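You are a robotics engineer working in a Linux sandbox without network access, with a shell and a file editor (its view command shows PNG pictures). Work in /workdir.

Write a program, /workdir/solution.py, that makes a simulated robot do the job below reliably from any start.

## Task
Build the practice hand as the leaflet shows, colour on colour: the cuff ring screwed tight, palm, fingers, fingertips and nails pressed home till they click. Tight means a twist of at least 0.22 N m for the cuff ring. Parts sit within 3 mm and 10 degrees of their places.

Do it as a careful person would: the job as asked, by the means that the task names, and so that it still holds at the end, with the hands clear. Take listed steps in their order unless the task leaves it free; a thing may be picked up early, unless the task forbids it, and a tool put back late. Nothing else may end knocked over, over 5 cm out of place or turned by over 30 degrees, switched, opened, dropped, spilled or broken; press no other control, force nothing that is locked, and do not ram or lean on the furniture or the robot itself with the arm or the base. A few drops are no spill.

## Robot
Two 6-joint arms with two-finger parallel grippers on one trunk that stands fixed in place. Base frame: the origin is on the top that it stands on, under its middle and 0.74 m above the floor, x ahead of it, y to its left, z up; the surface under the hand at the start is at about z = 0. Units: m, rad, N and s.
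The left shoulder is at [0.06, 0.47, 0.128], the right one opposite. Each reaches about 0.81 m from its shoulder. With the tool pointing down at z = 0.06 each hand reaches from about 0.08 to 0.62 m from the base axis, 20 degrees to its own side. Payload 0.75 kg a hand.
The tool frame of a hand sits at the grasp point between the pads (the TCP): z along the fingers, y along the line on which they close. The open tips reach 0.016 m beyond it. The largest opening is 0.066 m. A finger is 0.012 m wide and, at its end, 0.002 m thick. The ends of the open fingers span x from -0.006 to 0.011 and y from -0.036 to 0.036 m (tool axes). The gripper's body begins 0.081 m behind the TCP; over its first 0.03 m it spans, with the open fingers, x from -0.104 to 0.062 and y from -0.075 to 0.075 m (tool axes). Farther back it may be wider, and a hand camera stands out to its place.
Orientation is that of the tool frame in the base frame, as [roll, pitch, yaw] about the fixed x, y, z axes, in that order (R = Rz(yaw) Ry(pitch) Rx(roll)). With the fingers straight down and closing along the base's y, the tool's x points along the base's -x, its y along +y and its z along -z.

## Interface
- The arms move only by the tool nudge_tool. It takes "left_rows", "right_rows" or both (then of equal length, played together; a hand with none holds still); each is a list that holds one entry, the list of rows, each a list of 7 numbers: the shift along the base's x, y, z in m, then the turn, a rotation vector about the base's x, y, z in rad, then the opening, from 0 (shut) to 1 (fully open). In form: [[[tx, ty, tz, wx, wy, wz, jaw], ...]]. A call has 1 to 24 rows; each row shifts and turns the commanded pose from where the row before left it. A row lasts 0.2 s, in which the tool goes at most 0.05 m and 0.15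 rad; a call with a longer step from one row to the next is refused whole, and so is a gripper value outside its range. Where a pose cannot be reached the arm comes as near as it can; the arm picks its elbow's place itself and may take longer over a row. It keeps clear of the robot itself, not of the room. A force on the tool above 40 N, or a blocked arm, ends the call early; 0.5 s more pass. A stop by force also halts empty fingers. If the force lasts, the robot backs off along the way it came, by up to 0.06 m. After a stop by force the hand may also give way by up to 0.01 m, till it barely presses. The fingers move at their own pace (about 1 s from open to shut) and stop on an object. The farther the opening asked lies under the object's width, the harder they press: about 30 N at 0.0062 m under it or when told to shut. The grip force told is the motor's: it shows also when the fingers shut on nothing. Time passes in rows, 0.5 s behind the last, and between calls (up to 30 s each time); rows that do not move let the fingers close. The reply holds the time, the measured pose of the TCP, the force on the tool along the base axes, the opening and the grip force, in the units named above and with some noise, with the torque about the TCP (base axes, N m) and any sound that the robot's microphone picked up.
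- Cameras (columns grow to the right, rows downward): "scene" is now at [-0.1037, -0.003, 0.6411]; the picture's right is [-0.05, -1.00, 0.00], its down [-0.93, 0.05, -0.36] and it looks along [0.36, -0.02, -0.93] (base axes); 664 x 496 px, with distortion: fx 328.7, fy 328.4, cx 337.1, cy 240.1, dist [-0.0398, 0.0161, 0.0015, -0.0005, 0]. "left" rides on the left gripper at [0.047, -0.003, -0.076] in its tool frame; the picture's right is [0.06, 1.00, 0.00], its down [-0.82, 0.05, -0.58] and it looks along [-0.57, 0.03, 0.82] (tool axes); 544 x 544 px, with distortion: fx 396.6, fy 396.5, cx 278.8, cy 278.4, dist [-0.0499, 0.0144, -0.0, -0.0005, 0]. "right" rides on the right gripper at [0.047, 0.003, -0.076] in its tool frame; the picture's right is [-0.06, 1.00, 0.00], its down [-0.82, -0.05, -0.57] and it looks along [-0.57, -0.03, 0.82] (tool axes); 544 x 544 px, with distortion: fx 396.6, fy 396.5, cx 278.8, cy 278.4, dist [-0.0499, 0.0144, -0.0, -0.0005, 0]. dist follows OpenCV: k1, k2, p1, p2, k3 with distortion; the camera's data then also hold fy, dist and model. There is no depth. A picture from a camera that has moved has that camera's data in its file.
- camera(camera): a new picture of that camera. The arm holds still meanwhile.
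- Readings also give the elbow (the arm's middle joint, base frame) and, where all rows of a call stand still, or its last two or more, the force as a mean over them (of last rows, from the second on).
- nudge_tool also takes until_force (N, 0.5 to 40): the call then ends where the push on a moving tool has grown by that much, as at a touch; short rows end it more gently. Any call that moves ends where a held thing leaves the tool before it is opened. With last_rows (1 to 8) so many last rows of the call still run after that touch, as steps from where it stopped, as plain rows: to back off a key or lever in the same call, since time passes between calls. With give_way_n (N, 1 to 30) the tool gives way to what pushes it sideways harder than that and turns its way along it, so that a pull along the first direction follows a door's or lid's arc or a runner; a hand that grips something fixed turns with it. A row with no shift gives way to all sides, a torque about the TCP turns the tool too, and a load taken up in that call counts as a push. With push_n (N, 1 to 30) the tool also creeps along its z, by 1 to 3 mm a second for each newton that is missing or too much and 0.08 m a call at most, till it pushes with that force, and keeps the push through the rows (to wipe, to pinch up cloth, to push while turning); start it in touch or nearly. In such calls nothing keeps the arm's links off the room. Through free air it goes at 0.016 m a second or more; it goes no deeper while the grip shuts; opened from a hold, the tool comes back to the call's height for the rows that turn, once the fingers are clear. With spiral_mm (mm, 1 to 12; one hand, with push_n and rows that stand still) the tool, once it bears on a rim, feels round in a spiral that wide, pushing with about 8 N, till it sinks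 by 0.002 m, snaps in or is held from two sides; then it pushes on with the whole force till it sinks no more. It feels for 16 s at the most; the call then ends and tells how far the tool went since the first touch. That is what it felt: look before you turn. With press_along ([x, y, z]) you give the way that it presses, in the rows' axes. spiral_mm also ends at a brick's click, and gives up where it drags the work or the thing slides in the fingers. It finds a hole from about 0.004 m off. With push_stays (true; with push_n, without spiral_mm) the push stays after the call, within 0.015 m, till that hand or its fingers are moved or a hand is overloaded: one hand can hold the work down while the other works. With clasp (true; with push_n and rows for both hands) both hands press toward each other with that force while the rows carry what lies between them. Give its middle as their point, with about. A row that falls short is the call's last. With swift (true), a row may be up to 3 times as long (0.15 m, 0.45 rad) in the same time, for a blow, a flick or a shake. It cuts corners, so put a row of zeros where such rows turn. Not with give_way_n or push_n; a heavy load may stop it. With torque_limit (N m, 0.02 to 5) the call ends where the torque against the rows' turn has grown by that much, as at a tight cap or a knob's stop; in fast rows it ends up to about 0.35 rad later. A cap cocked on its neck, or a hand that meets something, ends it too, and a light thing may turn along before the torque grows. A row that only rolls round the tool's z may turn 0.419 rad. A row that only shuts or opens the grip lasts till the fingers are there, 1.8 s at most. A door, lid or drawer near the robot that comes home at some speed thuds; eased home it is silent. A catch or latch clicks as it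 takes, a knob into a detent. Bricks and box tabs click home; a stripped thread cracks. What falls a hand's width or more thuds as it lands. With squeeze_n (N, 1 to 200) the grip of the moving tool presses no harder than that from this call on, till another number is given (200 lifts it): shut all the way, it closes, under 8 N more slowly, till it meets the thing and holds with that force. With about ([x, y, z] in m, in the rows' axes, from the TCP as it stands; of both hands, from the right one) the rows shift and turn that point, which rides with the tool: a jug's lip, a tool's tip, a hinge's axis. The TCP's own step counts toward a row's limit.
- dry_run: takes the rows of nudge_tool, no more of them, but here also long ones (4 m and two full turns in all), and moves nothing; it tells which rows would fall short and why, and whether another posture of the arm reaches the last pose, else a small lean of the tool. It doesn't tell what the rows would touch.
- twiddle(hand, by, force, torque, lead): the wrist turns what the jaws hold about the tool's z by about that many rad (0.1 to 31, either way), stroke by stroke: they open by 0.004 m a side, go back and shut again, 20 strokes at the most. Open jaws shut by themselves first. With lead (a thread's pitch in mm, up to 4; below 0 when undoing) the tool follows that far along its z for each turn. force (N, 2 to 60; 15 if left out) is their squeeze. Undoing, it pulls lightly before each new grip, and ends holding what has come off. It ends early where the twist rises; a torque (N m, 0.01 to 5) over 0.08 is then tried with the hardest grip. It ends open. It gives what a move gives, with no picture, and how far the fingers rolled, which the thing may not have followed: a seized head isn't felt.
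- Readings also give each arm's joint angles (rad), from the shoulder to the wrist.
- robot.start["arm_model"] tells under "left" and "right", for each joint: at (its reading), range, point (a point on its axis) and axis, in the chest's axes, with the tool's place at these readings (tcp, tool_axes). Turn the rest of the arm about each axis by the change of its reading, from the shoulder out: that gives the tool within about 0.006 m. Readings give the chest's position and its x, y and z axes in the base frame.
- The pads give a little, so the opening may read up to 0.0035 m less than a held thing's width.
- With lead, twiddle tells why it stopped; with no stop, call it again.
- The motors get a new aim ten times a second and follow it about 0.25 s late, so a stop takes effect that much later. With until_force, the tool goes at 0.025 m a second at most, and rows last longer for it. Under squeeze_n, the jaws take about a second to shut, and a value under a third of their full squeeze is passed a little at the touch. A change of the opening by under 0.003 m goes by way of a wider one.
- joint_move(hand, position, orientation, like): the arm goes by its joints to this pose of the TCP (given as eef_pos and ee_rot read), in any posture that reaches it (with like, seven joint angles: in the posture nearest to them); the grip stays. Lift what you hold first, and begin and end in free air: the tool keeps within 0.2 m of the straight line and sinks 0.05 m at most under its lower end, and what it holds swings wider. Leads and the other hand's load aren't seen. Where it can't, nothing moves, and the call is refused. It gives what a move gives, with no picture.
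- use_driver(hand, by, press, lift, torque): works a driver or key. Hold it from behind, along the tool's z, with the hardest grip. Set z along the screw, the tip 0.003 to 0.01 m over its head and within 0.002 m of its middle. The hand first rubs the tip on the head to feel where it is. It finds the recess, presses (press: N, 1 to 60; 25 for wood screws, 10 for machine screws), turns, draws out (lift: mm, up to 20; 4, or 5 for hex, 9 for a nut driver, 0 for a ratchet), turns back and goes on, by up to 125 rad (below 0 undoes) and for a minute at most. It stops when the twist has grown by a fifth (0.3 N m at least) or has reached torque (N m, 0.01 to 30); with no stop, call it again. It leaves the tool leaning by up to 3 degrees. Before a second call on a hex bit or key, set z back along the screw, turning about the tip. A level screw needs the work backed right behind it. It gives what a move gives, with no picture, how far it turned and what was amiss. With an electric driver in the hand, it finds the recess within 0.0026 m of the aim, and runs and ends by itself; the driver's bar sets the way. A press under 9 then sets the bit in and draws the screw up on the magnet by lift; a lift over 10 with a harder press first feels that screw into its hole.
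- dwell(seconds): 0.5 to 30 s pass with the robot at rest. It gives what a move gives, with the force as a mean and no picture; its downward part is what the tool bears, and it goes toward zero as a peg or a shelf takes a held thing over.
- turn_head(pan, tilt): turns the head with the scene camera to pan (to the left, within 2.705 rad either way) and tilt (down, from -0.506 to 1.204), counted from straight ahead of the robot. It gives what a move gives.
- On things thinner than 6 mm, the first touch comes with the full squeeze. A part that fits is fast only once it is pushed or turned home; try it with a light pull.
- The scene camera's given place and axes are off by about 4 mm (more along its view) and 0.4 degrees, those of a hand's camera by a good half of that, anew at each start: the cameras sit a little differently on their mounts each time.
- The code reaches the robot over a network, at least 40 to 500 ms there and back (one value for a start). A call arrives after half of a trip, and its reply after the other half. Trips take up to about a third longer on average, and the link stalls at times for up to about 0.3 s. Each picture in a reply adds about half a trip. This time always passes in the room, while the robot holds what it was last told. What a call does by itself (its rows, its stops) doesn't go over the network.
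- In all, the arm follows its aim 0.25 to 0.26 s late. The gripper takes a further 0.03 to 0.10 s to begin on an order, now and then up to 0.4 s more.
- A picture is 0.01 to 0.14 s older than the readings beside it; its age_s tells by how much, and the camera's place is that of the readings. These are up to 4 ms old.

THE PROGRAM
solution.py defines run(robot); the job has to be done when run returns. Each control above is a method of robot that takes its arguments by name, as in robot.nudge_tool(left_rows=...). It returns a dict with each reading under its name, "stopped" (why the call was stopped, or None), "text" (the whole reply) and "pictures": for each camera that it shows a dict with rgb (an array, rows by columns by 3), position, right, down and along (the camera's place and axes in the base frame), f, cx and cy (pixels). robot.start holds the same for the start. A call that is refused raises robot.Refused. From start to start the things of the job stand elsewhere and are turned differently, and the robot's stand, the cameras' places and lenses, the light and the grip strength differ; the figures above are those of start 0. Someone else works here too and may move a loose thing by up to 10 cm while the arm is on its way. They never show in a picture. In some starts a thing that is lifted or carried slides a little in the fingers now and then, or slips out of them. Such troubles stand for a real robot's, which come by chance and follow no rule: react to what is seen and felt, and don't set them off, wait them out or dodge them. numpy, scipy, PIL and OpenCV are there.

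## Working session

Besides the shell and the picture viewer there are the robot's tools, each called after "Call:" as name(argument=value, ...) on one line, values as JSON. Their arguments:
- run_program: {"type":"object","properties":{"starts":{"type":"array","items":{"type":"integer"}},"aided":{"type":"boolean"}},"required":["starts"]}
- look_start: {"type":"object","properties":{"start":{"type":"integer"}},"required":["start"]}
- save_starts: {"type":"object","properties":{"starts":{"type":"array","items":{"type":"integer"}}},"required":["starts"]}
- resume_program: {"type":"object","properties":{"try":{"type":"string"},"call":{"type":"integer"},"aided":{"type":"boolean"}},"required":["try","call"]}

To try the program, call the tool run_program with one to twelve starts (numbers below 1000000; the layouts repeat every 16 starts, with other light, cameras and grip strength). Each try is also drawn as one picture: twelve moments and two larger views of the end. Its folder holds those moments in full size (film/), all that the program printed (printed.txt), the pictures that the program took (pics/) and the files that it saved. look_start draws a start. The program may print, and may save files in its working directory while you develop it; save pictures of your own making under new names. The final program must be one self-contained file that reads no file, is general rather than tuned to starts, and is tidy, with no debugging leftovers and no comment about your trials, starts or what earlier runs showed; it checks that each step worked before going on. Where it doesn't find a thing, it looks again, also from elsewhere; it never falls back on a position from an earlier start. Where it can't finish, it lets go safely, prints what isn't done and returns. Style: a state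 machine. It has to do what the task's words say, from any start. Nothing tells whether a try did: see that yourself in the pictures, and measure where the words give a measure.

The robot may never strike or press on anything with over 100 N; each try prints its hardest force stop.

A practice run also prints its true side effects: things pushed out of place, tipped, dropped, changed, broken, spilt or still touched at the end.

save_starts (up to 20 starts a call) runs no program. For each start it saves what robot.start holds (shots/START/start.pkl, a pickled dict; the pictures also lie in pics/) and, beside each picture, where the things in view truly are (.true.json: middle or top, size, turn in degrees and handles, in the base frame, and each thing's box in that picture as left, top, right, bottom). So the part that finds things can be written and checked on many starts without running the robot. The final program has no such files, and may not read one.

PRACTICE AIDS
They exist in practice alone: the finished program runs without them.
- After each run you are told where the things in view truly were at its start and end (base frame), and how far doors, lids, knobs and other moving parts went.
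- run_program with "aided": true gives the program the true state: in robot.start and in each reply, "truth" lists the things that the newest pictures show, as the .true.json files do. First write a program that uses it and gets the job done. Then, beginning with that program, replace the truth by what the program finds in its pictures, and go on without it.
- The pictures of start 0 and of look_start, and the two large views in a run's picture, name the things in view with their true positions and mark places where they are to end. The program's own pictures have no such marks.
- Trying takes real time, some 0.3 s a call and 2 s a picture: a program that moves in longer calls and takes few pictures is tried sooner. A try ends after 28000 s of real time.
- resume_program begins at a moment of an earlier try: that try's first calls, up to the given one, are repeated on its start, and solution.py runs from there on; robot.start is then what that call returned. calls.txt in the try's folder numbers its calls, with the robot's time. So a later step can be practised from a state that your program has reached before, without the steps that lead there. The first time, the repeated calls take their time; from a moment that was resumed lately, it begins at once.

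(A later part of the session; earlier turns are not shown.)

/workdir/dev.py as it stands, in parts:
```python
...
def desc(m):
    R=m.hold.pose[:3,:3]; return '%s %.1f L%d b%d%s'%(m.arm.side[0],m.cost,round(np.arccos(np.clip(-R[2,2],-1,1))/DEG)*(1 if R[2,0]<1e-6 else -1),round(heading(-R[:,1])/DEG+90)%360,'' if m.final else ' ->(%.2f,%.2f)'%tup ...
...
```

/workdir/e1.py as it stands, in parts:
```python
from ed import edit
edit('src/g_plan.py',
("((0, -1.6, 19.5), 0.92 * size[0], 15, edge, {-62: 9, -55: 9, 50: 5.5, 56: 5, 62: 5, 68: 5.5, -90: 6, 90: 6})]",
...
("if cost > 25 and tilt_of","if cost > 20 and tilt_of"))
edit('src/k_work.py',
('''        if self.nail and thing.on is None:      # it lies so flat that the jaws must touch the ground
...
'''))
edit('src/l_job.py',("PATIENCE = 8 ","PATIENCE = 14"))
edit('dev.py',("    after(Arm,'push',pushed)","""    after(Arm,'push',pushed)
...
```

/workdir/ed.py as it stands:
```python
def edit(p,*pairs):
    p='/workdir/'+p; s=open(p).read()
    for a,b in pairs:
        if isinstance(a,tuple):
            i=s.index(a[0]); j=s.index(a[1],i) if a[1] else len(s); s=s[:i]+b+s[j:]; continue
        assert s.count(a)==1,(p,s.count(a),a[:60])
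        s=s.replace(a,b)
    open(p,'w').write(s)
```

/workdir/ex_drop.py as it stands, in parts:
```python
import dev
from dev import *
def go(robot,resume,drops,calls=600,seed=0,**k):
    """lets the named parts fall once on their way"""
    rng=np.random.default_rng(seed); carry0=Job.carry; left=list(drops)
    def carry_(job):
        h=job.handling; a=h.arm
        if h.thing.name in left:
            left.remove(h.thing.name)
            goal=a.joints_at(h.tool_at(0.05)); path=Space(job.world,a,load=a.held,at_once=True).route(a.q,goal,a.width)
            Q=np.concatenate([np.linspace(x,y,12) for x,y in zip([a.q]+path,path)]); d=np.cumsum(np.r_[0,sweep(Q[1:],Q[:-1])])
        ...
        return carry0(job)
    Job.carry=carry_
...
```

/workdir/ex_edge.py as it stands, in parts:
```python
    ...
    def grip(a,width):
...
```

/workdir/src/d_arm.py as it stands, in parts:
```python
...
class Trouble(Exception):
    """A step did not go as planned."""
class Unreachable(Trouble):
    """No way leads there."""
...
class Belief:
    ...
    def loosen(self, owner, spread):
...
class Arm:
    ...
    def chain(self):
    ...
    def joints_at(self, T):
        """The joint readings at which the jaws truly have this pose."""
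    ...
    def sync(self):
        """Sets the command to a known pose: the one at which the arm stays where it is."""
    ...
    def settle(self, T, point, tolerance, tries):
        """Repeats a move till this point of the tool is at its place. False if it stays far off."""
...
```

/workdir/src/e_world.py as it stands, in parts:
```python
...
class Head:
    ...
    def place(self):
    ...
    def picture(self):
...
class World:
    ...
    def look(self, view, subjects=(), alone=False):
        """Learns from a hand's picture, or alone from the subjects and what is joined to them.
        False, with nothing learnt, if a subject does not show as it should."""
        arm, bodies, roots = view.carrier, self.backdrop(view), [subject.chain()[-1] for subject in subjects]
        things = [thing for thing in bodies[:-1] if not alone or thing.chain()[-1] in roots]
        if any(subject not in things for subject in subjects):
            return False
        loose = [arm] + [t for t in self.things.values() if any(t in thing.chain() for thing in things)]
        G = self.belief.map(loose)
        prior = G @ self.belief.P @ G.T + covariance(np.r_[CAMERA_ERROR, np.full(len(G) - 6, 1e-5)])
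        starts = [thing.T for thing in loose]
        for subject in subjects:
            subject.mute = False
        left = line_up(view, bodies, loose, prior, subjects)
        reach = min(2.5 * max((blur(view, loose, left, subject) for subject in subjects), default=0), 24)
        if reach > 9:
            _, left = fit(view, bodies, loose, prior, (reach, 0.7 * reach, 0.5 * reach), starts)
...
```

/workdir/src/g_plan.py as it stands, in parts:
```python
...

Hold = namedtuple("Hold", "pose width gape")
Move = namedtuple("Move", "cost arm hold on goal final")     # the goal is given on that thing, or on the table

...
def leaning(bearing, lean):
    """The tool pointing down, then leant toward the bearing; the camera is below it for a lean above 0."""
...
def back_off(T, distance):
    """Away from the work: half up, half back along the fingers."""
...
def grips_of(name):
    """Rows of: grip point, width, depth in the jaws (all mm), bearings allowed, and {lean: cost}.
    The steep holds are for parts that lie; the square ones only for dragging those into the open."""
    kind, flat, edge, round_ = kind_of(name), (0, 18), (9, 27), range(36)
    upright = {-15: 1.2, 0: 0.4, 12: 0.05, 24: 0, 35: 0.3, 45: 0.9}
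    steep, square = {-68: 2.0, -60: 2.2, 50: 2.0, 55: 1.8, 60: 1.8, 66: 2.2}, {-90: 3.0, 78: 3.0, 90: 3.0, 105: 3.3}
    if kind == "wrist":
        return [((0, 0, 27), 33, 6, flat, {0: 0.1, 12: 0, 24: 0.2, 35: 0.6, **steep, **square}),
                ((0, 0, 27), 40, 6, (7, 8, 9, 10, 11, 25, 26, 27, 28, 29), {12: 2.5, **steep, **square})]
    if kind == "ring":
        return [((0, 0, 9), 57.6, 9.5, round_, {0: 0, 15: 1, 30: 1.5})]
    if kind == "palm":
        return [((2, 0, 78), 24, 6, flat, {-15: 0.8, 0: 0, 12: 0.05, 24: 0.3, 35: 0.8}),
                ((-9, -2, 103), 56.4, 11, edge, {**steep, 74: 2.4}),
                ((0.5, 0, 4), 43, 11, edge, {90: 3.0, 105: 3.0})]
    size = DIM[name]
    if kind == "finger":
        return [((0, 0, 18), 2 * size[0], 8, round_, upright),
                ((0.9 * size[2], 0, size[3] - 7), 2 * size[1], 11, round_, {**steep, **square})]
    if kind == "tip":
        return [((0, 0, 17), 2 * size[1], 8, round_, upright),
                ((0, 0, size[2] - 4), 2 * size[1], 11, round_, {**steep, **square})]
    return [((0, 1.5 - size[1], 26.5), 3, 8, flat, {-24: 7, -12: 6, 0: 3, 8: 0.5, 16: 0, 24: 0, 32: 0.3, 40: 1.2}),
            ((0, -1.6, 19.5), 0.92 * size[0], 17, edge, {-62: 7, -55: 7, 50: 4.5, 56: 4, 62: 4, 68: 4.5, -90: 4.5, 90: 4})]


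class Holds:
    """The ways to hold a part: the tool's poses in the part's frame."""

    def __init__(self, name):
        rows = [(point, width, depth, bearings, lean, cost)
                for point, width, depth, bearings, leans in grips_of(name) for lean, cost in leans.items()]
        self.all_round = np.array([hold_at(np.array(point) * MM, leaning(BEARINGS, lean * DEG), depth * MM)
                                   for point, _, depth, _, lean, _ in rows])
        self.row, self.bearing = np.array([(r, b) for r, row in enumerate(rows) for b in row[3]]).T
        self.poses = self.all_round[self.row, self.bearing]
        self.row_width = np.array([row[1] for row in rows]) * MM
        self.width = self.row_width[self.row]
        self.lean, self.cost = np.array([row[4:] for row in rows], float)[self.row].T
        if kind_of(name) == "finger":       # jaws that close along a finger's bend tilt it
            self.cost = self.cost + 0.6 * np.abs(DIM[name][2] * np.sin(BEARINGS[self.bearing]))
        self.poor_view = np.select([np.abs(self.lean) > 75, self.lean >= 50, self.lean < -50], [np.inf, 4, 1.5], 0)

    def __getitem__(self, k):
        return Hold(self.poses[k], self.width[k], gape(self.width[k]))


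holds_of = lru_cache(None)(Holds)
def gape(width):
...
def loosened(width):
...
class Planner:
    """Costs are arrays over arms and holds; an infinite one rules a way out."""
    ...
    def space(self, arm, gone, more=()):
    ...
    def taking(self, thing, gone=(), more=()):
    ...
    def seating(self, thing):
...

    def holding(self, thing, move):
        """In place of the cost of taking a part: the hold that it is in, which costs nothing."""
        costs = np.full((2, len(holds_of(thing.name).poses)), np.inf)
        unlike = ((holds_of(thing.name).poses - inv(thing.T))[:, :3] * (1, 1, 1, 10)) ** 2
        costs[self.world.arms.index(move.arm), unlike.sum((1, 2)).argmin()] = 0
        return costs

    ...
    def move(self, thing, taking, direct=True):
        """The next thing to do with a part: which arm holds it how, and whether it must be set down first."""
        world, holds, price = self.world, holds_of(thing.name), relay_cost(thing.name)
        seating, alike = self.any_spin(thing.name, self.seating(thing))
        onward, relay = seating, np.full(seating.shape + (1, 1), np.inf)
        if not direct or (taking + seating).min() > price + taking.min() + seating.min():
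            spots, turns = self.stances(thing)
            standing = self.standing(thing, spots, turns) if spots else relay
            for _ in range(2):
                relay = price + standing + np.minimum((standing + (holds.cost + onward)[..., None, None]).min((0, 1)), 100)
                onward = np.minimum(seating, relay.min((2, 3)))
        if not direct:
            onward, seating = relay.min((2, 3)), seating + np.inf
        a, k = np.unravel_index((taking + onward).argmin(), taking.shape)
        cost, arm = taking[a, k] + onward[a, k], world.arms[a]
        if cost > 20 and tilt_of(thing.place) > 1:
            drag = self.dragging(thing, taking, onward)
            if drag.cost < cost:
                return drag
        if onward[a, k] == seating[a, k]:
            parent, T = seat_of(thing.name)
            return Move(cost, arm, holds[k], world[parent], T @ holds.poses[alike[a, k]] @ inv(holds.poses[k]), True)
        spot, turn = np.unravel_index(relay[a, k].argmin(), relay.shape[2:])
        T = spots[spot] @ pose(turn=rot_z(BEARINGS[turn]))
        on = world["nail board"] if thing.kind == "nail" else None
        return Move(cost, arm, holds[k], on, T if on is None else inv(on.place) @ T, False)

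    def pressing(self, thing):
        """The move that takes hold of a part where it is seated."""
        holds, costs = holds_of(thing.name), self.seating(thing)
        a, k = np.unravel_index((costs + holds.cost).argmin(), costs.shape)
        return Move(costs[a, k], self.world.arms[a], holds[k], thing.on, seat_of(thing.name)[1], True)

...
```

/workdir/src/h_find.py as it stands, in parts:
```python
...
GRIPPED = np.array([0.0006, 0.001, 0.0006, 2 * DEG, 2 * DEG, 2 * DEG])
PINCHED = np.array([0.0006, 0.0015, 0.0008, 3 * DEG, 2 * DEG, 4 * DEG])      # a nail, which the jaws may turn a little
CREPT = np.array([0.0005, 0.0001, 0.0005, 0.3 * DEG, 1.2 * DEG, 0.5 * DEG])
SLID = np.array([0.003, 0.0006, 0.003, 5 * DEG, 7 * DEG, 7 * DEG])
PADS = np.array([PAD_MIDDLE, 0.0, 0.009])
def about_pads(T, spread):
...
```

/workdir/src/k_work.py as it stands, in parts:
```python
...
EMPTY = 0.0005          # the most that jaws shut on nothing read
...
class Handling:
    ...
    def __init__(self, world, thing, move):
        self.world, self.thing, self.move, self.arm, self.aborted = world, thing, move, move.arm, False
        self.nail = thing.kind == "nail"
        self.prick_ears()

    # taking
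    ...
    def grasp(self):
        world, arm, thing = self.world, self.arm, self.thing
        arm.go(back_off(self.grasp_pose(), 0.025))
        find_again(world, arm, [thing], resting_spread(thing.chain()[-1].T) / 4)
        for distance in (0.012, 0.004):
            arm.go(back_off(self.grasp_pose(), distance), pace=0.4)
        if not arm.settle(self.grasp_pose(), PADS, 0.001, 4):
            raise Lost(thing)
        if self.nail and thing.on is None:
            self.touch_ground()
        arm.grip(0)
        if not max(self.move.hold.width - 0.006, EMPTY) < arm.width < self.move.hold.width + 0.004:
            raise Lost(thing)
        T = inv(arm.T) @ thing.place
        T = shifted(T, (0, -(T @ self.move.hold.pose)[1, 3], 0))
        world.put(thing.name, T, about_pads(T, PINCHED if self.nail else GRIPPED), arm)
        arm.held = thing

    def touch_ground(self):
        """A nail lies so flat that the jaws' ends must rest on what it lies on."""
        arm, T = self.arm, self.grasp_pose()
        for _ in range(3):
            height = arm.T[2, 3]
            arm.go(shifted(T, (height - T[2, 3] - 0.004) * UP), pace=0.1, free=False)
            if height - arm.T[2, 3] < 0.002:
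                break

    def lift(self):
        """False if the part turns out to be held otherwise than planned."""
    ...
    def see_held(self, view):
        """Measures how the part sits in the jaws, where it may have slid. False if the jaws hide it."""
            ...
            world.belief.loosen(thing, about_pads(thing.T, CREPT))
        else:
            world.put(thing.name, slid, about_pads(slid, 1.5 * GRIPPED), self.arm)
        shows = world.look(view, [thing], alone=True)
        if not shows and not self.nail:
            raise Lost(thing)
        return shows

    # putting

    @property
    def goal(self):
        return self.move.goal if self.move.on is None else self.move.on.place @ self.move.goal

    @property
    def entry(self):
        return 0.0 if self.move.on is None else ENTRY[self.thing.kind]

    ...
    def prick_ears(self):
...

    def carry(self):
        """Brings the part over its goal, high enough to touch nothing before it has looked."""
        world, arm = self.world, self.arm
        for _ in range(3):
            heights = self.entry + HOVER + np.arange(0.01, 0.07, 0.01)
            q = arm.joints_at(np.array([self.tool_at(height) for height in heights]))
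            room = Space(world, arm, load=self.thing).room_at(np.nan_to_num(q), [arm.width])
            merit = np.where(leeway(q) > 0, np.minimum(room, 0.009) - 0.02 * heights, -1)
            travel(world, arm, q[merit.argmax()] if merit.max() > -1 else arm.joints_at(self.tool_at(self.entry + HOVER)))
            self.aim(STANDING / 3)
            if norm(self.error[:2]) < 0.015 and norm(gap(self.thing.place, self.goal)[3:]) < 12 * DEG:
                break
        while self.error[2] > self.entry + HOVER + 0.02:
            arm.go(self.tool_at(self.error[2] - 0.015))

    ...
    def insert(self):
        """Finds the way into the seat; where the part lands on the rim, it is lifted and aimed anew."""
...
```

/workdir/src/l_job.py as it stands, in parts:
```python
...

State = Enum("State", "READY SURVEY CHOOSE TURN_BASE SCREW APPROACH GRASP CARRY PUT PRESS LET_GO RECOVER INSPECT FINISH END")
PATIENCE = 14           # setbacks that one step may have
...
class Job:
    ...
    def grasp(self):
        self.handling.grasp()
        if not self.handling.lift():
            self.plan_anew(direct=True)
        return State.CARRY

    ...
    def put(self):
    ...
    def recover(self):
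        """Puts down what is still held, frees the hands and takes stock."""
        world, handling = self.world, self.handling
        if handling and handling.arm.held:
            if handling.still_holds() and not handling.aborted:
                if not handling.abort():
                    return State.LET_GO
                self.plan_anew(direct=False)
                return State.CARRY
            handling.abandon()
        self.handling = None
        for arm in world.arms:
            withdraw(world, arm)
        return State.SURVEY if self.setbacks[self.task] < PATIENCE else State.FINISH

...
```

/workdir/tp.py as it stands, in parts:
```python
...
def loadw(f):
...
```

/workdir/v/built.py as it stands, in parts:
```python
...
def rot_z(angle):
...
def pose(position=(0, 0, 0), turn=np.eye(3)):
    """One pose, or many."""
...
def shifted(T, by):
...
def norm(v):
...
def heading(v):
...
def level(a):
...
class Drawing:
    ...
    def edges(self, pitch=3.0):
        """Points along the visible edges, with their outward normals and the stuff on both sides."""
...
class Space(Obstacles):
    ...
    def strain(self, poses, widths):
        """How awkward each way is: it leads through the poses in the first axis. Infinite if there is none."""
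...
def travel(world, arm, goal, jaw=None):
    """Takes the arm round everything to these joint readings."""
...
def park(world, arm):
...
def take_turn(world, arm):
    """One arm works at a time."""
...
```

```bash
cd /workdir && python3 - <<'EOF'
from ed import edit
edit('src/g_plan.py',
("""Hold = namedtuple(""","""THIN = 0.003            # a nail between its flat sides
HANDOVER = 3.0          # what it costs to pass a nail from hand to hand

Hold = namedtuple("""),
("""# the goal is given on that thing, or on the table""","""# the goal is on that thing, that hand or the table"""),
("""    The steep holds are for parts that lie; the square ones only for dragging those into the open.\"\"\"""",
 """    The steep holds are for parts that lie; the square ones only for dragging those or for handing them over.\"\"\""""),
(("""    return [((0, 1.5 - size[1], 26.5), 3, 8""","""class Holds:"""),
"""    slim = {-24: 7, -12: 6, 0: 3, 8: 0.5, 16: 0, 24: 0, 32: 0.3, 40: 1.2}
    return [((0, 1.5 - size[1], 26.5), THIN / MM, 8, flat, slim),
            ((0, -1.6, 8), size[0], 17, edge, {-102: 9, -90: 4.3, -78: 9, 78: 9, 90: 4, 102: 9})]


"""),
("""    def holding(self, thing, move):""","""    def holding(self, thing):"""),
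("""costs[self.world.arms.index(move.arm), unlike""","""costs[self.world.arms.index(thing.on), unlike"""),
("""            onward, seating = relay.min((2, 3)), seating + np.inf
""","""            onward, seating = relay.min((2, 3)), seating + np.inf
        passed_to, taken = np.isinf(holds.poor_view) & (direct and thing.kind == "nail"), (holds.cost + onward)[::-1]
        onward = np.where(passed_to, HANDOVER + taken.min(1)[:, None], onward)
"""),
("""        if onward[a, k] == seating[a, k]:
""","""        if passed_to[k]:
            return Move(cost, arm, holds[k], world.arms[1 - a], inv(holds.poses[taken[a].argmin()]), False)
        if onward[a, k] == seating[a, k]:
"""),
("""    def pressing(self, thing):""","""    def meeting(self, thing, move):
        \"\"\"The tool's pose at which a held part is offered to the other hand.\"\"\"
        giver, taker, hold = move.arm, move.on, inv(move.goal)
        across = heading(taker.shoulder - giver.shoulder)
        bearing, lean, roll = (DEG * a.ravel() for a in np.meshgrid((-30, 0, 30), (30, 45, 60), np.arange(0, 360, 20)))
        points = np.stack(np.meshgrid((0.16, 0.24, 0.32), (-0.08, 0, 0.08), (0.1, 0.17, 0.24, 0.32)), -1)
        offers = pose(points.reshape(-1, 1, 3), leaning(across + bearing, lean) @ rot_z(roll)).reshape(-1, 4, 4)
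        offers = offers[(offers @ thing.T @ hold)[:, :3, 2] @ level(across) < -0.5]
        costs = (4 * offers[:, 2, 3] + self.space(giver, []).strain([offers, offers @ pose(-0.08 * UP)], [OPENING])
                 + self.space(taker, [thing.name]).strain(
                     [offers @ thing.T @ back_off(hold, distance) for distance in (0, 0.1)], [OPENING]))
        if np.isinf(costs.min()):
            raise Unreachable("the hands have no room to meet")
        return offers[costs.argmin()]

    def pressing(self, thing):"""))
edit('src/k_work.py',
("""        self.world, self.thing, self.move, self.arm, self.aborted = world, thing, move, move.arm, False
        self.nail = thing.kind == "nail"
        self.prick_ears()
""","""        self.world, self.thing, self.move, self.aborted, self.way_back = world, thing, move, False, None
        self.nail = thing.kind == "nail"
        self.prick_ears()

    @property
    def arm(self):
        return self.move.arm
"""),
(("""        T = inv(arm.T) @ thing.place
""","""    def touch_ground"""),
"""        if thing.on is None:
            self.way_back = self.move._replace(on=None, goal=thing.place, final=False)
        self.take_over()

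    def take_over(self):
        \"\"\"From now on the part rides in the jaws, which have centred it.\"\"\"
        arm, thing = self.arm, self.thing
        T = inv(arm.T) @ thing.place
        T = shifted(T, (0, -(T @ self.move.hold.pose)[1, 3], 0))
        self.world.put(thing.name, T, about_pads(T, PINCHED if self.nail else GRIPPED), arm)
        arm.held = thing

"""),
("""    # putting
""","""    def hand_over(self, offer):
        \"\"\"The other hand takes a nail by its flat sides, out of the jaws that have it by its edges.\"\"\"
        world, giver, taker = self.world, self.arm, self.move.on
        hold = Hold(inv(self.move.goal), THIN, gape(THIN))
        take_turn(world, giver)
        travel(world, giver, giver.joints_at(offer))
        self.see_held(giver.picture())
        taker.sync()
        travel(world, taker, taker.joints_at(self.thing.place @ back_off(hold.pose, 0.1)), hold.gape / OPENING)
        if not any(self.pluck(taker, hold) for _ in range(3)):
            raise Trouble("the other hand does not get hold of it")
        self.move, self.way_back, giver.held = self.move._replace(arm=taker, hold=hold), None, None
        self.take_over()
        giver.grip(loosened(giver.width))
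        for distance in (0.015, 0.07):
            giver.go(giver.T @ pose(-distance * UP), pace=0.4)
        park(world, giver)
        self.see_held(taker.picture())

    def pluck(self, taker, hold):
        \"\"\"One try to shut the taker's jaws on the offered nail. If it fails they go back.\"\"\"
        world, thing = self.world, self.thing

        def go(distance, pace):
            taker.go(thing.place @ back_off(hold.pose, distance), pace=pace)

        for distance in (0.055, 0.025):
            go(distance, 0.7)
            world.belief.loosen(thing, about_pads(thing.T, OFFERED))
            world.look(taker.picture(), [thing], alone=True)
        go(0.012, 0.4)
        go(0.004, 0.4)
        if taker.settle(thing.place @ hold.pose, PADS, 0.001, 4):
            taker.grip(0)
            if EMPTY < taker.width < hold.width + 0.003:
                return True
        taker.grip(hold.gape)
        go(0.025, 0.4)
        go(0.1, 0.7)
        self.see_held(self.arm.picture())
        return False

    # putting
"""),
("""        world, arm = self.world, self.arm
        for _ in range(3):
            heights""","""        world, arm = self.world, self.arm
        take_turn(world, arm)
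        for _ in range(3):
            heights"""))
edit('src/h_find.py',("""SLID = np""","""OFFERED = np.array([0.001] * 3 + [0.5 * DEG, 2 * DEG, 0.5 * DEG])      # as the other hand sees it
SLID = np"""))
edit('src/e_world.py',("""        loose = [arm] + [t for t in self.things.values() if any(t in thing.chain() for thing in things)]
""","""        loose = list(dict.fromkeys([arm] + [link for thing in things for link in thing.chain()]))
"""))
edit('src/l_job.py',
("""State = Enum("State", "READY SURVEY CHOOSE TURN_BASE SCREW APPROACH GRASP CARRY PUT PRESS LET_GO RECOVER INSPECT FINISH END")""",
"""State = Enum("State", "READY SURVEY CHOOSE TURN_BASE SCREW APPROACH GRASP HAND_OVER CARRY PUT PRESS LET_GO "
                      "RECOVER INSPECT FINISH END")"""),
(("""        if not self.handling.lift():""","""    def carry(self):"""),
"""        return self.onward() if self.handling.lift() else self.plan_anew(direct=True)

    def onward(self):
        return State.HAND_OVER if isinstance(self.handling.move.on, Arm) else State.CARRY

    def plan_anew(self, direct):
        handling = self.handling
        move = self.planner.move(handling.thing, self.planner.holding(handling.thing), direct)
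        if np.isinf(move.cost) and not handling.way_back:
            raise Unreachable("there is no place for it")
        handling.move = handling.way_back if np.isinf(move.cost) else move
        return self.onward()

    def hand_over(self):
        self.handling.hand_over(self.planner.meeting(self.handling.thing, self.handling.move))
        return self.plan_anew(direct=True)

"""),
("""                self.plan_anew(direct=False)
                return State.CARRY
""","""                return self.plan_anew(direct=False)
"""))
EOF
python3 t2.py '035*' 2>/dev/null | tail -30
cat > t.py <<'EOF'
from tp import *
h=holds_of('green nail')
from scipy.spatial import cKDTree
def dense(w):
    P=[]
    table=np.array(DIM['jaw'])
    for z in np.arange(15.6,-40,-1.):
        x0,x1,i,o=(np.interp(-z,-table[:,0],c) for c in table.T[1:])
        P+=[(x,s*(w*500+y),z) for x in np.linspace(x0,x1,12) for y in np.linspace(i,o,3) for s in(-1,1)]
    return np.array(P)*MM
for a in np.flatnonzero(np.isinf(h.poor_view)&(h.bearing==9)):
    A=cKDTree(carry(h.poses[a]@pose(.004*UP),dense(.015)))
    print(h.lean[a],[(int(h.lean[b]),round(A.query(carry(h.poses[b],np.r_[dense(.018),dense(.01),dense(.003)]))[0].min()*1e3,1)) for b in np.flatnonzero(np.isfinite(h.poor_view)&(h.bearing==0))])
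w=loadw('runs/034_start4/cp_0882.pkl'); P=Planner(w)
for n in ('green nail','yellow nail','red nail'):
    t=w[n]; t0=time.time(); m=P.move(t,P.taking(t)); print(n,t.place[:3,3],desc(m),getattr(m.on,'side',m.on),time.time()-t0)
    if isinstance(m.on,Arm):
        T,on=t.T,t.on; t.T,t.on=inv(m.hold.pose),m.arm; t0=time.time(); o=P.meeting(t,m); print(o[:3,3],m.arm.joints_at(o)/DEG,m.on.joints_at(o@t.T@inv(m.goal))/DEG,time.time()-t0); t.T,t.on=T,on
EOF
python3 t.py
```

```text
blue nail up L90 dz -0.007 soft True z 3 G[-0.3,-0.6,3.8,-0.3,0.0,0.1] low -1.0 soft:w14.0 390:w12.9 LIFT T[1.5,0.1,-3.6,0.9,-2.5,0.4] w12.6 DROP
blue nail up L-90 dz 0.0 soft True z 2 G[-0.5,-0.4,3.2,-0.1,0.4,-0.4] low -1.3 soft:w13.6 422:w12.6 LIFT T[-1.6,2.1,-3.1,1.1,1.1,-7.9] w12.6
blue nail up L90 dz 0.0 soft True z 3
runs/035_start3/log.txt
purple nail up L-90 dz -0.007 soft False z 3 G[-0.0,-0.5,5.0,-0.1,-0.1,0.1] low -1.3 110:w12.0 LIFT T[0.2,0.0,-4.6,-0.2,-0.1,0.2] w12.0
purple nail up L-90 dz -0.007 soft False z 3 G[0.1,0.1,4.0,0.1,0.1,-0.1] low -0.7 135:w12.0 LIFT T[0.3,-0.1,-3.8,-0.6,0.8,0.8] w12.0 DROP
purple nail up L-90 dz -0.007 soft False z 2 G[-0.3,0.8,3.9,0.1,0.2,0.5] low -0.8 168:w12.0 LIFT T[0.6,-0.1,-3.4,0.0,0.9,0.4] w12.0 DROP
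purple nail down L90 dz 0.0 soft True z 3 G[-0.4,-0.1,4.0,0.1,-0.1,-0.2] low -0.5 soft:w12.5 202:w11.8 LIFT T[0.3,-1.1,-3.9,-1.1,-0.2,-4.2] w11.8 DROP
purple nail down L-90 dz 0.0 soft True z 3 G[-0.2,-0.1,2.8,-0.2,0.2,0.1] low -0.5 soft:w16.5 236:w2.3 !il is not where it was
purple nail down L90 dz 0.0 soft False z 2 G[-0.1,-0.0,1.5,-0.1,0.1,-0.1] low -0.2 255:w11.8 LIFT T[0.7,0.6,-3.0,0.9,-1.2,2.4] w11.8 DROP
purple nail down L90 dz 0.0 soft False z 2 G[-0.1,-0.8,3.6,-0.1,-0.0,0.0] low -0.2 286:w2.3 !il is not where it was
purple nail down L90 dz -0.007 soft True z 3 G[0.5,-0.5,3.7,0.0,0.0,0.3] low -0.3 soft:w12.5 305:w12.2 LIFT T[0.6,0.0,-4.4,-0.1,0.3,-0.1] w12.2 DROP
purple nail down L90 dz -0.007 soft False z 3 G[-0.1,-0.3,3.9,-0.2,0.0,-0.0] low -0.3 339:w11.8 LIFT T[0.2,-0.1,-4.1,-0.2,-0.5,-0.2] w11.8
purple nail down L90 dz -0.007 soft False z 3 G[0.3,-0.6,4.7,-0.0,0.2,0.1] low -0.9 364:w11.6 LIFT T[0.7,-0.1,-4.8,-2.1,0.2,-2.8] w11.6
purple nail down L-90 dz 0.0 soft False z 3 G[-0.5,-0.2,4.1,0.1,0.0,0.1] low -0.6 390:w11.6 LIFT T[-0.7,-1.2,-4.3,0.7,0.3,4.8] w11.6 DROP
purple nail down L-90 dz -0.007 soft True z 3 G[-0.3,-0.7,2.3,-0.3,0.1,0.0] low -0.3 soft:w12.7 425:w12.2 LIFT T[-0.9,0.2,-2.6,-0.8,-0.9,-1.2] w12.2
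purple nail down L-90 dz -0.007 soft True z 3
runs/035_start9/log.txt
purple nail up L-90 dz -0.007 soft False z 3 G[-0.1,-0.4,5.1,-0.1,0.1,-0.0] low -1.8 118:w12.2 LIFT T[0.9,-0.0,-4.6,0.4,1.1,0.3] w12.2
purple nail up L-90 dz -0.007 soft False z 3 G[-0.4,-0.4,4.5,-0.0,0.0,0.0] low -1.2 146:w12.2 LIFT T[-0.1,0.0,-4.3,1.0,1.0,-0.2] w12.2 DROP
purple nail down L90 dz -0.007 soft False z 3 G[-0.8,-0.7,3.5,-0.1,0.4,-0.1] low -1.0 177:w12.2 LIFT T[0.7,0.3,-4.1,0.1,0.3,1.6] w12.2 DROP
purple nail up L68 dz 0.0 soft True z 4 G[-0.0,-0.6,2.4,-0.3,0.0,-0.2] low -0.4 soft:w0.0 209:w0.0 !il is not where it was
purple nail up L-62 dz 0.0 soft True z 3
purple nail up L-62 dz 0.0 soft False z 5 G[-0.5,0.9,2.3,0.3,0.1,-0.2] low 0.2 230:w0.8 !il is not where it was 262:w2.7 LIFT T[0.1,-1.1,-0.5,1.5,0.2,-3.1] w2.7 DROP
yellow nail down L90 dz 0.0 soft False z 3 G[0.0,-0.5,5.4,-0.2,-0.1,-0.1] low -0.9 296:w12.5 LIFT T[0.3,-0.9,-5.6,1.3,-0.8,-3.3] w12.5 DROP
yellow nail down L-90 dz -0.007 soft False z 3 G[0.0,0.2,2.8,-0.1,-0.1,0.0] low -0.1 331:w13.3 LIFT T[-0.7,0.2,-4.0,0.8,0.3,-1.2] w13.3
yellow nail down L-90 dz 0.0 soft True z 4 G[-0.7,0.6,3.3,0.1,0.1,-0.2] low -0.0 soft:w13.3 362:w12.5 LIFT T[0.9,0.0,-4.7,-0.1,1.4,-0.5] w12.5
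yellow nail down L90 dz -0.007 soft False z 3 G[-0.2,1.2,2.6,0.1,-0.0,0.1] low 0.0 390:w4.6 !il is not where it was
yellow nail down L-90 dz -0.007 soft False z 3 G[-0.5,1.3,2.4,0.1,0.1,0.0] low 0.1 410:w13.3 LIFT T[-1.2,-0.4,-3.0,-1.9,-0.2,2.2] w13.3 DROP
yellow nail down L-90 dz 0.0 soft False z 2
-102.0 [(-24, np.float64(7.3)), (-12, np.float64(6.4)), (0, np.float64(6.2)), (8, np.float64(6.3)), (16, np.float64(6.7)), (24, np.float64(7.5)), (32, np.float64(7.6)), (40, np.float64(7.4))]
-90.0 [(-24, np.float64(6.2)), (-12, np.float64(5.3)), (0, np.float64(5.1)), (8, np.float64(5.1)), (16, np.float64(5.6)), (24, np.float64(6.2)), (32, np.float64(6.5)), (40, np.float64(6.6))]
-78.0 [(-24, np.float64(3.9)), (-12, np.float64(3.4)), (0, np.float64(4.0)), (8, np.float64(3.4)), (16, np.float64(3.4)), (24, np.float64(3.9)), (32, np.float64(4.4)), (40, np.float64(4.7))]
78.0 [(-24, np.float64(0.8)), (-12, np.float64(1.9)), (0, np.float64(2.6)), (8, np.float64(2.6)), (16, np.float64(2.0)), (24, np.float64(1.4)), (32, np.float64(1.1)), (40, np.float64(0.3))]
90.0 [(-24, np.float64(3.3)), (-12, np.float64(3.1)), (0, np.float64(3.9)), (8, np.float64(3.3)), (16, np.float64(2.9)), (24, np.float64(3.3)), (32, np.float64(3.9)), (40, np.float64(4.3))]
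102.0 [(-24, np.float64(6.2)), (-12, np.float64(5.3)), (0, np.float64(5.2)), (8, np.float64(5.2)), (16, np.float64(5.6)), (24, np.float64(6.2)), (32, np.float64(6.5)), (40, np.float64(6.6))]
green nail [ 0.29 -0.12  0.  ] r 15.4 L102 b90 ->(0.02,0.00) left 0.048850297927856445
[0.32 0.08 0.1 ] [ 55.2   46.39  46.82  29.94  73.88 -50.59] [-62.07   7.54 141.65 160.38  38.98 102.23] 0.5676391124725342
yellow nail [ 0.25 -0.25  0.01] r 10.1 L90 b270 ->(0.02,0.00) left 0.03408312797546387
[0.32 0.08 0.1 ] [  55.22   46.14   47.32   30.11   73.81 -110.73] [-63.27   3.35 136.88 153.58  19.92 -64.5 ] 0.43326830863952637
red nail [ 0.34 -0.21  0.01] r 9.0 L90 b270 ->(0.01,0.00) left 0.04093480110168457
[0.32 0.08 0.1 ] [  55.22   46.14   47.32   30.11   73.81 -110.73] [-69.11   5.21 135.45 128.73  27.28 -45.07] 0.42887449264526367
```

```bash
cd /workdir && python3 - <<'EOF'
from ed import edit
edit('src/g_plan.py',
(("""        points = np.stack(np.meshgrid((0.16, 0.24, 0.32)""","""        if np.isinf(costs.min()):
            raise Unreachable("the hands have no room"""),
"""        points = np.stack(np.meshgrid((0.16, 0.24, 0.32, 0.4), (-0.08, 0, 0.08), (0.1, 0.17, 0.24, 0.32)), -1)
        offers = pose(points.reshape(-1, 1, 3), leaning(across + bearing, lean) @ rot_z(roll)).reshape(-1, 4, 4)
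        offers = offers[(offers @ thing.T @ hold)[:, :3, 2] @ level(across) < -0.4]
        costs = 4 * offers[:, 2, 3]
        for arm, way in ((giver, [offers, offers @ pose(-0.08 * UP)]),
                         (taker, [offers @ thing.T @ back_off(hold, distance) for distance in (0, 0.1)])):
            unusual = norm(np.nan_to_num(arm.joints_at(way[0]) - PARKED)[:, 3:5])
            costs += self.space(arm, [thing.name]).strain(way, [OPENING]) + unusual
"""))
EOF
sed -i '/^from scipy.spatial import cKD/,/^    print(h.lean/d' t.py; python3 t.py
cat > solution.py <<'EOF'
import sys; sys.path.insert(0,'/workdir')
import ex_drop
def run(robot): ex_drop.go(robot,('032_start4',630),['green nail','red nail','yellow nail','blue nail','purple nail'],calls=650,seed=1)
EOF
```

```text
green nail [ 0.29 -0.12  0.  ] r 15.4 L102 b90 ->(0.02,0.00) left 0.04153609275817871
[0.16 0.08 0.24] [ 82.86  21.96  62.08 -10.62  68.34  83.54] [-44.36  13.67  99.71 -67.6   93.64   7.16] 0.6304218769073486
yellow nail [ 0.25 -0.25  0.01] r 10.1 L90 b270 ->(0.02,0.00) left 0.029346704483032227
[0.4  0.08 0.17] [ 57.06  43.22  39.3    3.21  66.97 -44.22] [ -26.65   22.94   90.13  -62.43   72.03 -156.5 ] 0.5364673137664795
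red nail [ 0.34 -0.21  0.01] r 9.0 L90 b270 ->(0.01,0.00) left 0.035247802734375
[0.32 0.08 0.17] [ 64.72  31.83  59.39  -1.28  58.42 -15.42] [ -31.19   19.03   96.01  -59.63   78.56 -157.64] 0.5329899787902832
```

Call:
resume_program(try="032_start4", call=630, aided=true)

```text
start 4: the program ran to its end; ended at 1786 s after 419 calls; force stops 0; side effects: none; picture: runs/036_start4/film.png
truly, at the start (base frame, m): practice hand base middle [0.225, -0.026, 0.019], turned 4.0 degrees; wrist piece middle [0.056, 0.197, 0.025], turned 24.0 degrees; cuff ring middle [0.03, -0.125, 0.008], turned -166.0 degrees; palm piece middle [0.36, -0.161, 0.055], turned 85.0 degrees; red-banded finger middle [0.37, 0.229, 0.019], turned -7.0 degrees; red-banded fingertip middle [0.291, 0.223, 0.028], turned -101.0 degrees; red nail tip middle [0.216, -0.295, 0.03], turned -89.0 degrees; yellow-banded finger middle [0.162, 0.073, 0.025], turned -55.0 degrees; yellow-banded fingertip middle [0.083, 0.291, 0.02], turned -168.0 degrees; yellow nail tip middle [0.218, -0.391, 0.03], turned -89.0 degrees; green-banded finger middle [0.279, 0.09, 0.027], turned 35.0 degrees; green-banded fingertip middle [0.373, 0.073, 0.022], turned -144.0 degrees; green nail tip middle [0.216, -0.247, 0.03], turned -89.0 degrees; blue-banded finger middle [0.352, -0.071, 0.026], turned 156.0 degrees; blue-banded fingertip middle [0.323, 0.316, 0.008], turned -80.0 degrees; blue nail tip middle [0.215, -0.199, 0.03], turned -89.0 degrees
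truly, at the end (base frame, m): practice hand base middle [0.225, -0.024, 0.019], turned -13.0 degrees; wrist piece middle [0.225, -0.024, 0.05], turned -14.0 degrees; cuff ring middle [0.225, -0.024, 0.026], turned 92.0 degrees; palm piece middle [0.21, -0.019, 0.117], turned -14.0 degrees; red-banded finger middle [0.159, -0.008, 0.131], turned -14.0 degrees; red-banded fingertip middle [0.156, -0.007, 0.159], turned -14.0 degrees; red nail tip middle [0.364, -0.041, 0.003], turned 177.0 degrees; yellow-banded finger middle [0.189, -0.015, 0.183], turned -13.0 degrees; yellow-banded fingertip middle [0.187, -0.015, 0.218], turned -13.0 degrees; yellow nail tip middle [0.226, -0.096, 0.003], turned -82.0 degrees; green-banded finger middle [0.214, -0.021, 0.189], turned -14.0 degrees; green-banded fingertip middle [0.214, -0.021, 0.229], turned -12.0 degrees; green nail tip middle [0.257, -0.164, 0.003], turned 99.0 degrees; blue-banded finger middle [0.239, -0.027, 0.184], turned -14.0 degrees; blue-banded fingertip middle [0.24, -0.028, 0.221], turned -16.0 degrees; blue nail tip middle [0.418, 0.017, 0.003], turned 171.0 degrees
 seated 14 owed 1 tight True {'the palm': 1, 'the red finger': 1, 'the yellow tip': 1, 'the purple nail': 1, 'the blue nail': 16, 'the green nail': 1, 'the yellow nail': 1, 'the red nail': 2, 'clearing the hands': 28} 1049 calls 942 s
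```

```bash
cd /workdir; python3 lg.py 036_start4 | head -150
```

```text
#630 APPROACH the purple nail r 0.9 L8 b0
    lift True in hand [-0.4,-1.2,-1.1,1.7,-0.1,0.1] w2.3
DROP at [ 0.29 -0.16  0.21]
   [647 nudge_tool] heard: thud
the purple nail: the purple nail is not where it was
#650 RECOVER the purple nail
    run missing [] bad [('base',[-5.5,-1.3,-6.5],0,0),('red finger',[-5.2,-1.8,-4.7],1,0),('wrist',[-5.5,-1.1,-6.3],1,0),('blue finger',[-5,-1.5,-4.8],1,0),('palm',[-5.2,
#666 APPROACH the blue nail r 0.3 L24 b0
    lift True in hand [-0.1,-1.5,-1.2,1.7,-0.4,-1.7] w2.3
DROP at [ 0.26 -0.06  0.28]
   [680 nudge_tool] heard: thud
the blue nail: the blue nail is not where it was
#683 RECOVER the blue nail
  look 714 r FAIL |blue nail m0.04 n71
  look 716 r FAIL |blue nail m0.04 n90
  look 719 r FAIL |blue nail m0.01 n124
    run missing [] bad [('base',[-5.5,-1.3,-6.5],0,0),('red finger',[-5.2,-1.9,-4.7],1,0),('wrist',[-5.5,-1.1,-6.3],1,0),('blue finger',[-5,-1.5,-4.8],1,0),('palm',[-5.2,
#743 APPROACH the green nail r 0.3 L24 b0
    lift True in hand [-1.3,-1.7,-0.3,1.9,-1,-3.1] w2.3
DROP at [ 0.23 -0.16  0.19]
   [757 nudge_tool] heard: thud
the green nail: the green nail is not where it was
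#760 RECOVER the green nail
    run missing [] bad [('base',[-5.6,-1.3,-6.5],0,0),('red finger',[-5.2,-1.9,-4.7],1,0),('wrist',[-5.5,-1.1,-6.3],1,0),('blue finger',[-5.1,-1.5,-4.8],1,0),('palm',[-5.
#784 APPROACH the yellow nail r 0.4 L24 b0
    lift True in hand [1.6,-1.3,-0.6,1.8,-0.1,-1.5] w2.6
DROP at [ 0.22 -0.07  0.29]
   [798 nudge_tool] heard: thud
the yellow nail: the yellow nail is not where it was
#801 RECOVER the yellow nail
    run missing [] bad [('base',[-5.6,-1.3,-6.5],0,0),('red finger',[-5.2,-1.9,-4.7],1,0),('wrist',[-5.5,-1.1,-6.3],1,0),('blue finger',[-5.1,-1.5,-4.8],1,0),('palm',[-5.
#830 APPROACH the red nail r 0.3 L24 b0
    lift True in hand [-0.2,-1.8,-0.3,1.9,-0.8,-3] w3.2
DROP at [ 0.2  -0.16  0.19]
   [844 nudge_tool] heard: thud
the red nail: the red nail is not where it was
#847 RECOVER the red nail
  look 903 r FAIL |red nail m0.04 n84
  look 905 r FAIL |red nail m0.02 n80
  look 908 r FAIL |red nail m0.16 n133
    run missing [] bad [('base',[-5.6,-1.3,-6.5],0,0),('red finger',[-5.2,-1.9,-4.7],1,0),('wrist',[-5.5,-1.1,-6.3],1,0),('blue finger',[-5.1,-1.5,-4.8],1,0),('palm',[-5.
#945 APPROACH the purple nail r 14.4 L90 b90 ->(0.02,0.00)
    touch_ground [0,0,6.2,-0.1,0,-0.1] low -2.2
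    lift True in hand [0.5,0,-6.1,0.1,2,0.1] w11.9
#960 HAND_OVER the purple nail
    lower 988 off [-0.2,0.3,0.2,-0.4,-0.2,-0.5] F [-1,-3,8] w1.7
    let_go TRUE purple nail [142,-15,-196,111] tilt 90
#996 APPROACH the red nail r 22.8 L-102 b90 ->(0.01,0.00)
    touch_ground [-0.9,-0.9,2.1,-0.1,0.1,0] low 0.2
the red nail: the red nail is not where it was
#1007 RECOVER the red nail
    run missing [] bad [('base',[-4.9,-0.8,-6.5],0,0),('wrist',[-4.9,-0.6,-6.4],0,0),('palm',[-4.5,-2.1,-5.1],0,0),('purple nail',[-141.6,43.9,213.4],0,-90)]
the blue nail: no hand can bring it to its place
#1014 RECOVER the blue nail
    run missing [] bad [('base',[-4.9,-0.8,-6.5],0,0),('wrist',[-4.8,-0.6,-6.4],0,0),('palm',[-4.5,-2.1,-5.1],0,0),('purple nail',[-141.6,43.9,213.4],0,-90)]
the blue nail: no hand can bring it to its place
#1021 RECOVER the blue nail
    run missing [] bad [('base',[-4.9,-0.8,-6.5],0,0),('wrist',[-4.8,-0.6,-6.4],0,0),('palm',[-4.5,-2.1,-5.1],0,0),('purple nail',[-141.6,43.9,213.4],0,-90)]
the blue nail: no hand can bring it to its place
#1028 RECOVER the blue nail
    run missing [] bad [('base',[-4.9,-0.8,-6.5],0,0),('wrist',[-4.8,-0.6,-6.4],0,0),('palm',[-4.5,-2.1,-5.1],0,0),('purple nail',[-141.6,43.9,213.4],0,-90)]
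the blue nail: no hand can bring it to its place
#1035 RECOVER the blue nail
    run missing [] bad [('base',[-4.9,-0.8,-6.5],0,0),('wrist',[-4.8,-0.6,-6.4],0,0),('palm',[-4.5,-2.1,-5.1],0,0),('purple nail',[-141.6,43.9,213.4],0,-90)]
the blue nail: no hand can bring it to its place
#1042 RECOVER the blue nail
#1045 FINISH the blue nail
Not done: red nail,yellow nail,green nail,blue nail,a part has not clicked
```

```bash
cd /workdir && python3 lg.py 036_start4 945 1007 -v | cut -c1-200; python3 ov.py 036_start4:r969,r973,r975,r984 -c 4 -s 480; grep -n 'look 9[67]' runs/036_start4/log.txt | cut -c1-30
```

```text
#945 CHOOSE the red nail
#945 APPROACH the purple nail r 14.4 L90 b90 ->(0.02,0.00)
  look 949 r ok |purple nail m0.80 n88 d[-0.4,-1.5,-1.2,0,-0.2,-0.8]
  look 949 r ok |purple nail m0.80 n96 d[0,0,0,0.4,-0.1,0]
#949 GRASP the purple nail
  look 951 r ok |purple nail m0.76 n117 d[1.7,1.6,1.2,0,-0.2,0.1]
    settle 954 [0,-0.5,-1.9]
    touch_ground [0,0,6.2,-0.1,0,-0.1] low -2.2
    grip 957 w11.9 f33
  look 960 r ok |purple nail m0.64 n88 d[0,0.2,-0.1,1,-2.4,0.3]
    lift True in hand [0.5,0,-6.1,0.1,2,0.1] w11.9
#960 HAND_OVER the purple nail
  look 963 r ok |purple nail m0.64 n90 d[-0.2,0.1,-0.2,-0.3,-0.7,-0.4]
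  look 967 l ok |purple nail m0.36 n151 d[1.7,-0.9,0.1,-0.2,-1.3,-0.7]
  look 969 l ok |purple nail m0.42 n168 d[0.3,0,-0.3,-0.1,-0.2,-0.2]
    settle 972 [0.6,-0.4,1]
    grip 973 w1.7 f33
  look 978 l ok |purple nail m0.56 n129 d[-0.6,-0.7,1.2,2.5,3.1,2.5]
#978 CARRY the purple nail l 5.5 L32 b0
  look 981 l ok |purple nail m0.52 n130 d[0.1,0,-0.2,0,0,0.2]
  look 981 l ok |purple nail m0.53 n131 d[0,0,-0.1,0.1,0.3,0.1] |purple tip m0.79 n127 d[-0.2,0.7,-1,0.2,0,-0.3]
#981 PUT the purple nail
  look 983 l ok |purple nail m0.55 n130 d[0.1,0,-0.2,0,0.1,0.2]
  look 983 l ok |purple nail m0.55 n132 d[0.2,0,-0.2,-0.1,-0.1,0.1] |purple tip m0.74 n77 d[0.2,-0.6,0.1,0,0,-0.6]
    settle 985 [0.5,0.3,0.1]
   [988 nudge_tool] heard: snap
    lower 988 off [-0.2,0.3,0.2,-0.4,-0.2,-0.5] F [-1,-3,8] w1.7
    push 989 off [-0.1,0,-0.3,-0.6,0.2,-0.3] F [1,-6,12] w1.7 lag [0.1,1.5,0.3,-1.2,0.8,-0.1]
    push 990 off [-0.9,0.3,-0.4,-1.4,1.3,-0.1] F [2,-2,12] w1.7 lag [-0.3,2.1,0.4,-1.5,1.1,-0.1]
    push 991 off [-1.6,0,-0.6,-2,2.1,0.2] F [2,1,15] w1.7 lag [-0.6,2.3,0.9,-2,1,-0.1]
    press 991 off [-1.6,0,-0.6,-2,2.1,0.2] F [2,1,15] w1.7
#991 LET_GO the purple nail
  look 996 l ok |purple nail m0.74 n89 d[0.8,0.3,-2.3,0.2,0.1,0.4]
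    let_go TRUE purple nail [142,-15,-196,111] tilt 90
#996 CHOOSE the purple nail
#996 APPROACH the red nail r 22.8 L-102 b90 ->(0.01,0.00)
  look 1000 r ok |red nail m0.83 n93 d[-0.5,1.2,-0.3,-1.1,-0.1,-1.1]
  look 1000 r ok |red nail m0.81 n94 d[0,0,-0.1,-0.6,0.1,-0.1]
#1000 GRASP the red nail
  look 1002 r ok |red nail m0.84 n114 d[0.2,-0.7,-0.7,-0.1,0.3,-0.2]
    settle 1005 [-0.2,-0.1,-1.3]
    touch_ground [-0.9,-0.9,2.1,-0.1,0.1,0] low 0.2
    grip 1007 w5.5 f34
the red nail: the red nail is not where it was
#1007 RECOVER the red nail
126:  look 960 r ok |purple na
129:  look 963 r ok |purple na
130:  look 967 l ok |purple na
131:  look 969 l ok |purple na
134:  look 978 l ok |purple na
```

```bash
cd /workdir && python3 ov.py 036_start4:963,967,969,978,r951,r1002,r1000,996 -c 4 -s 400
```

```text
(no output)
```

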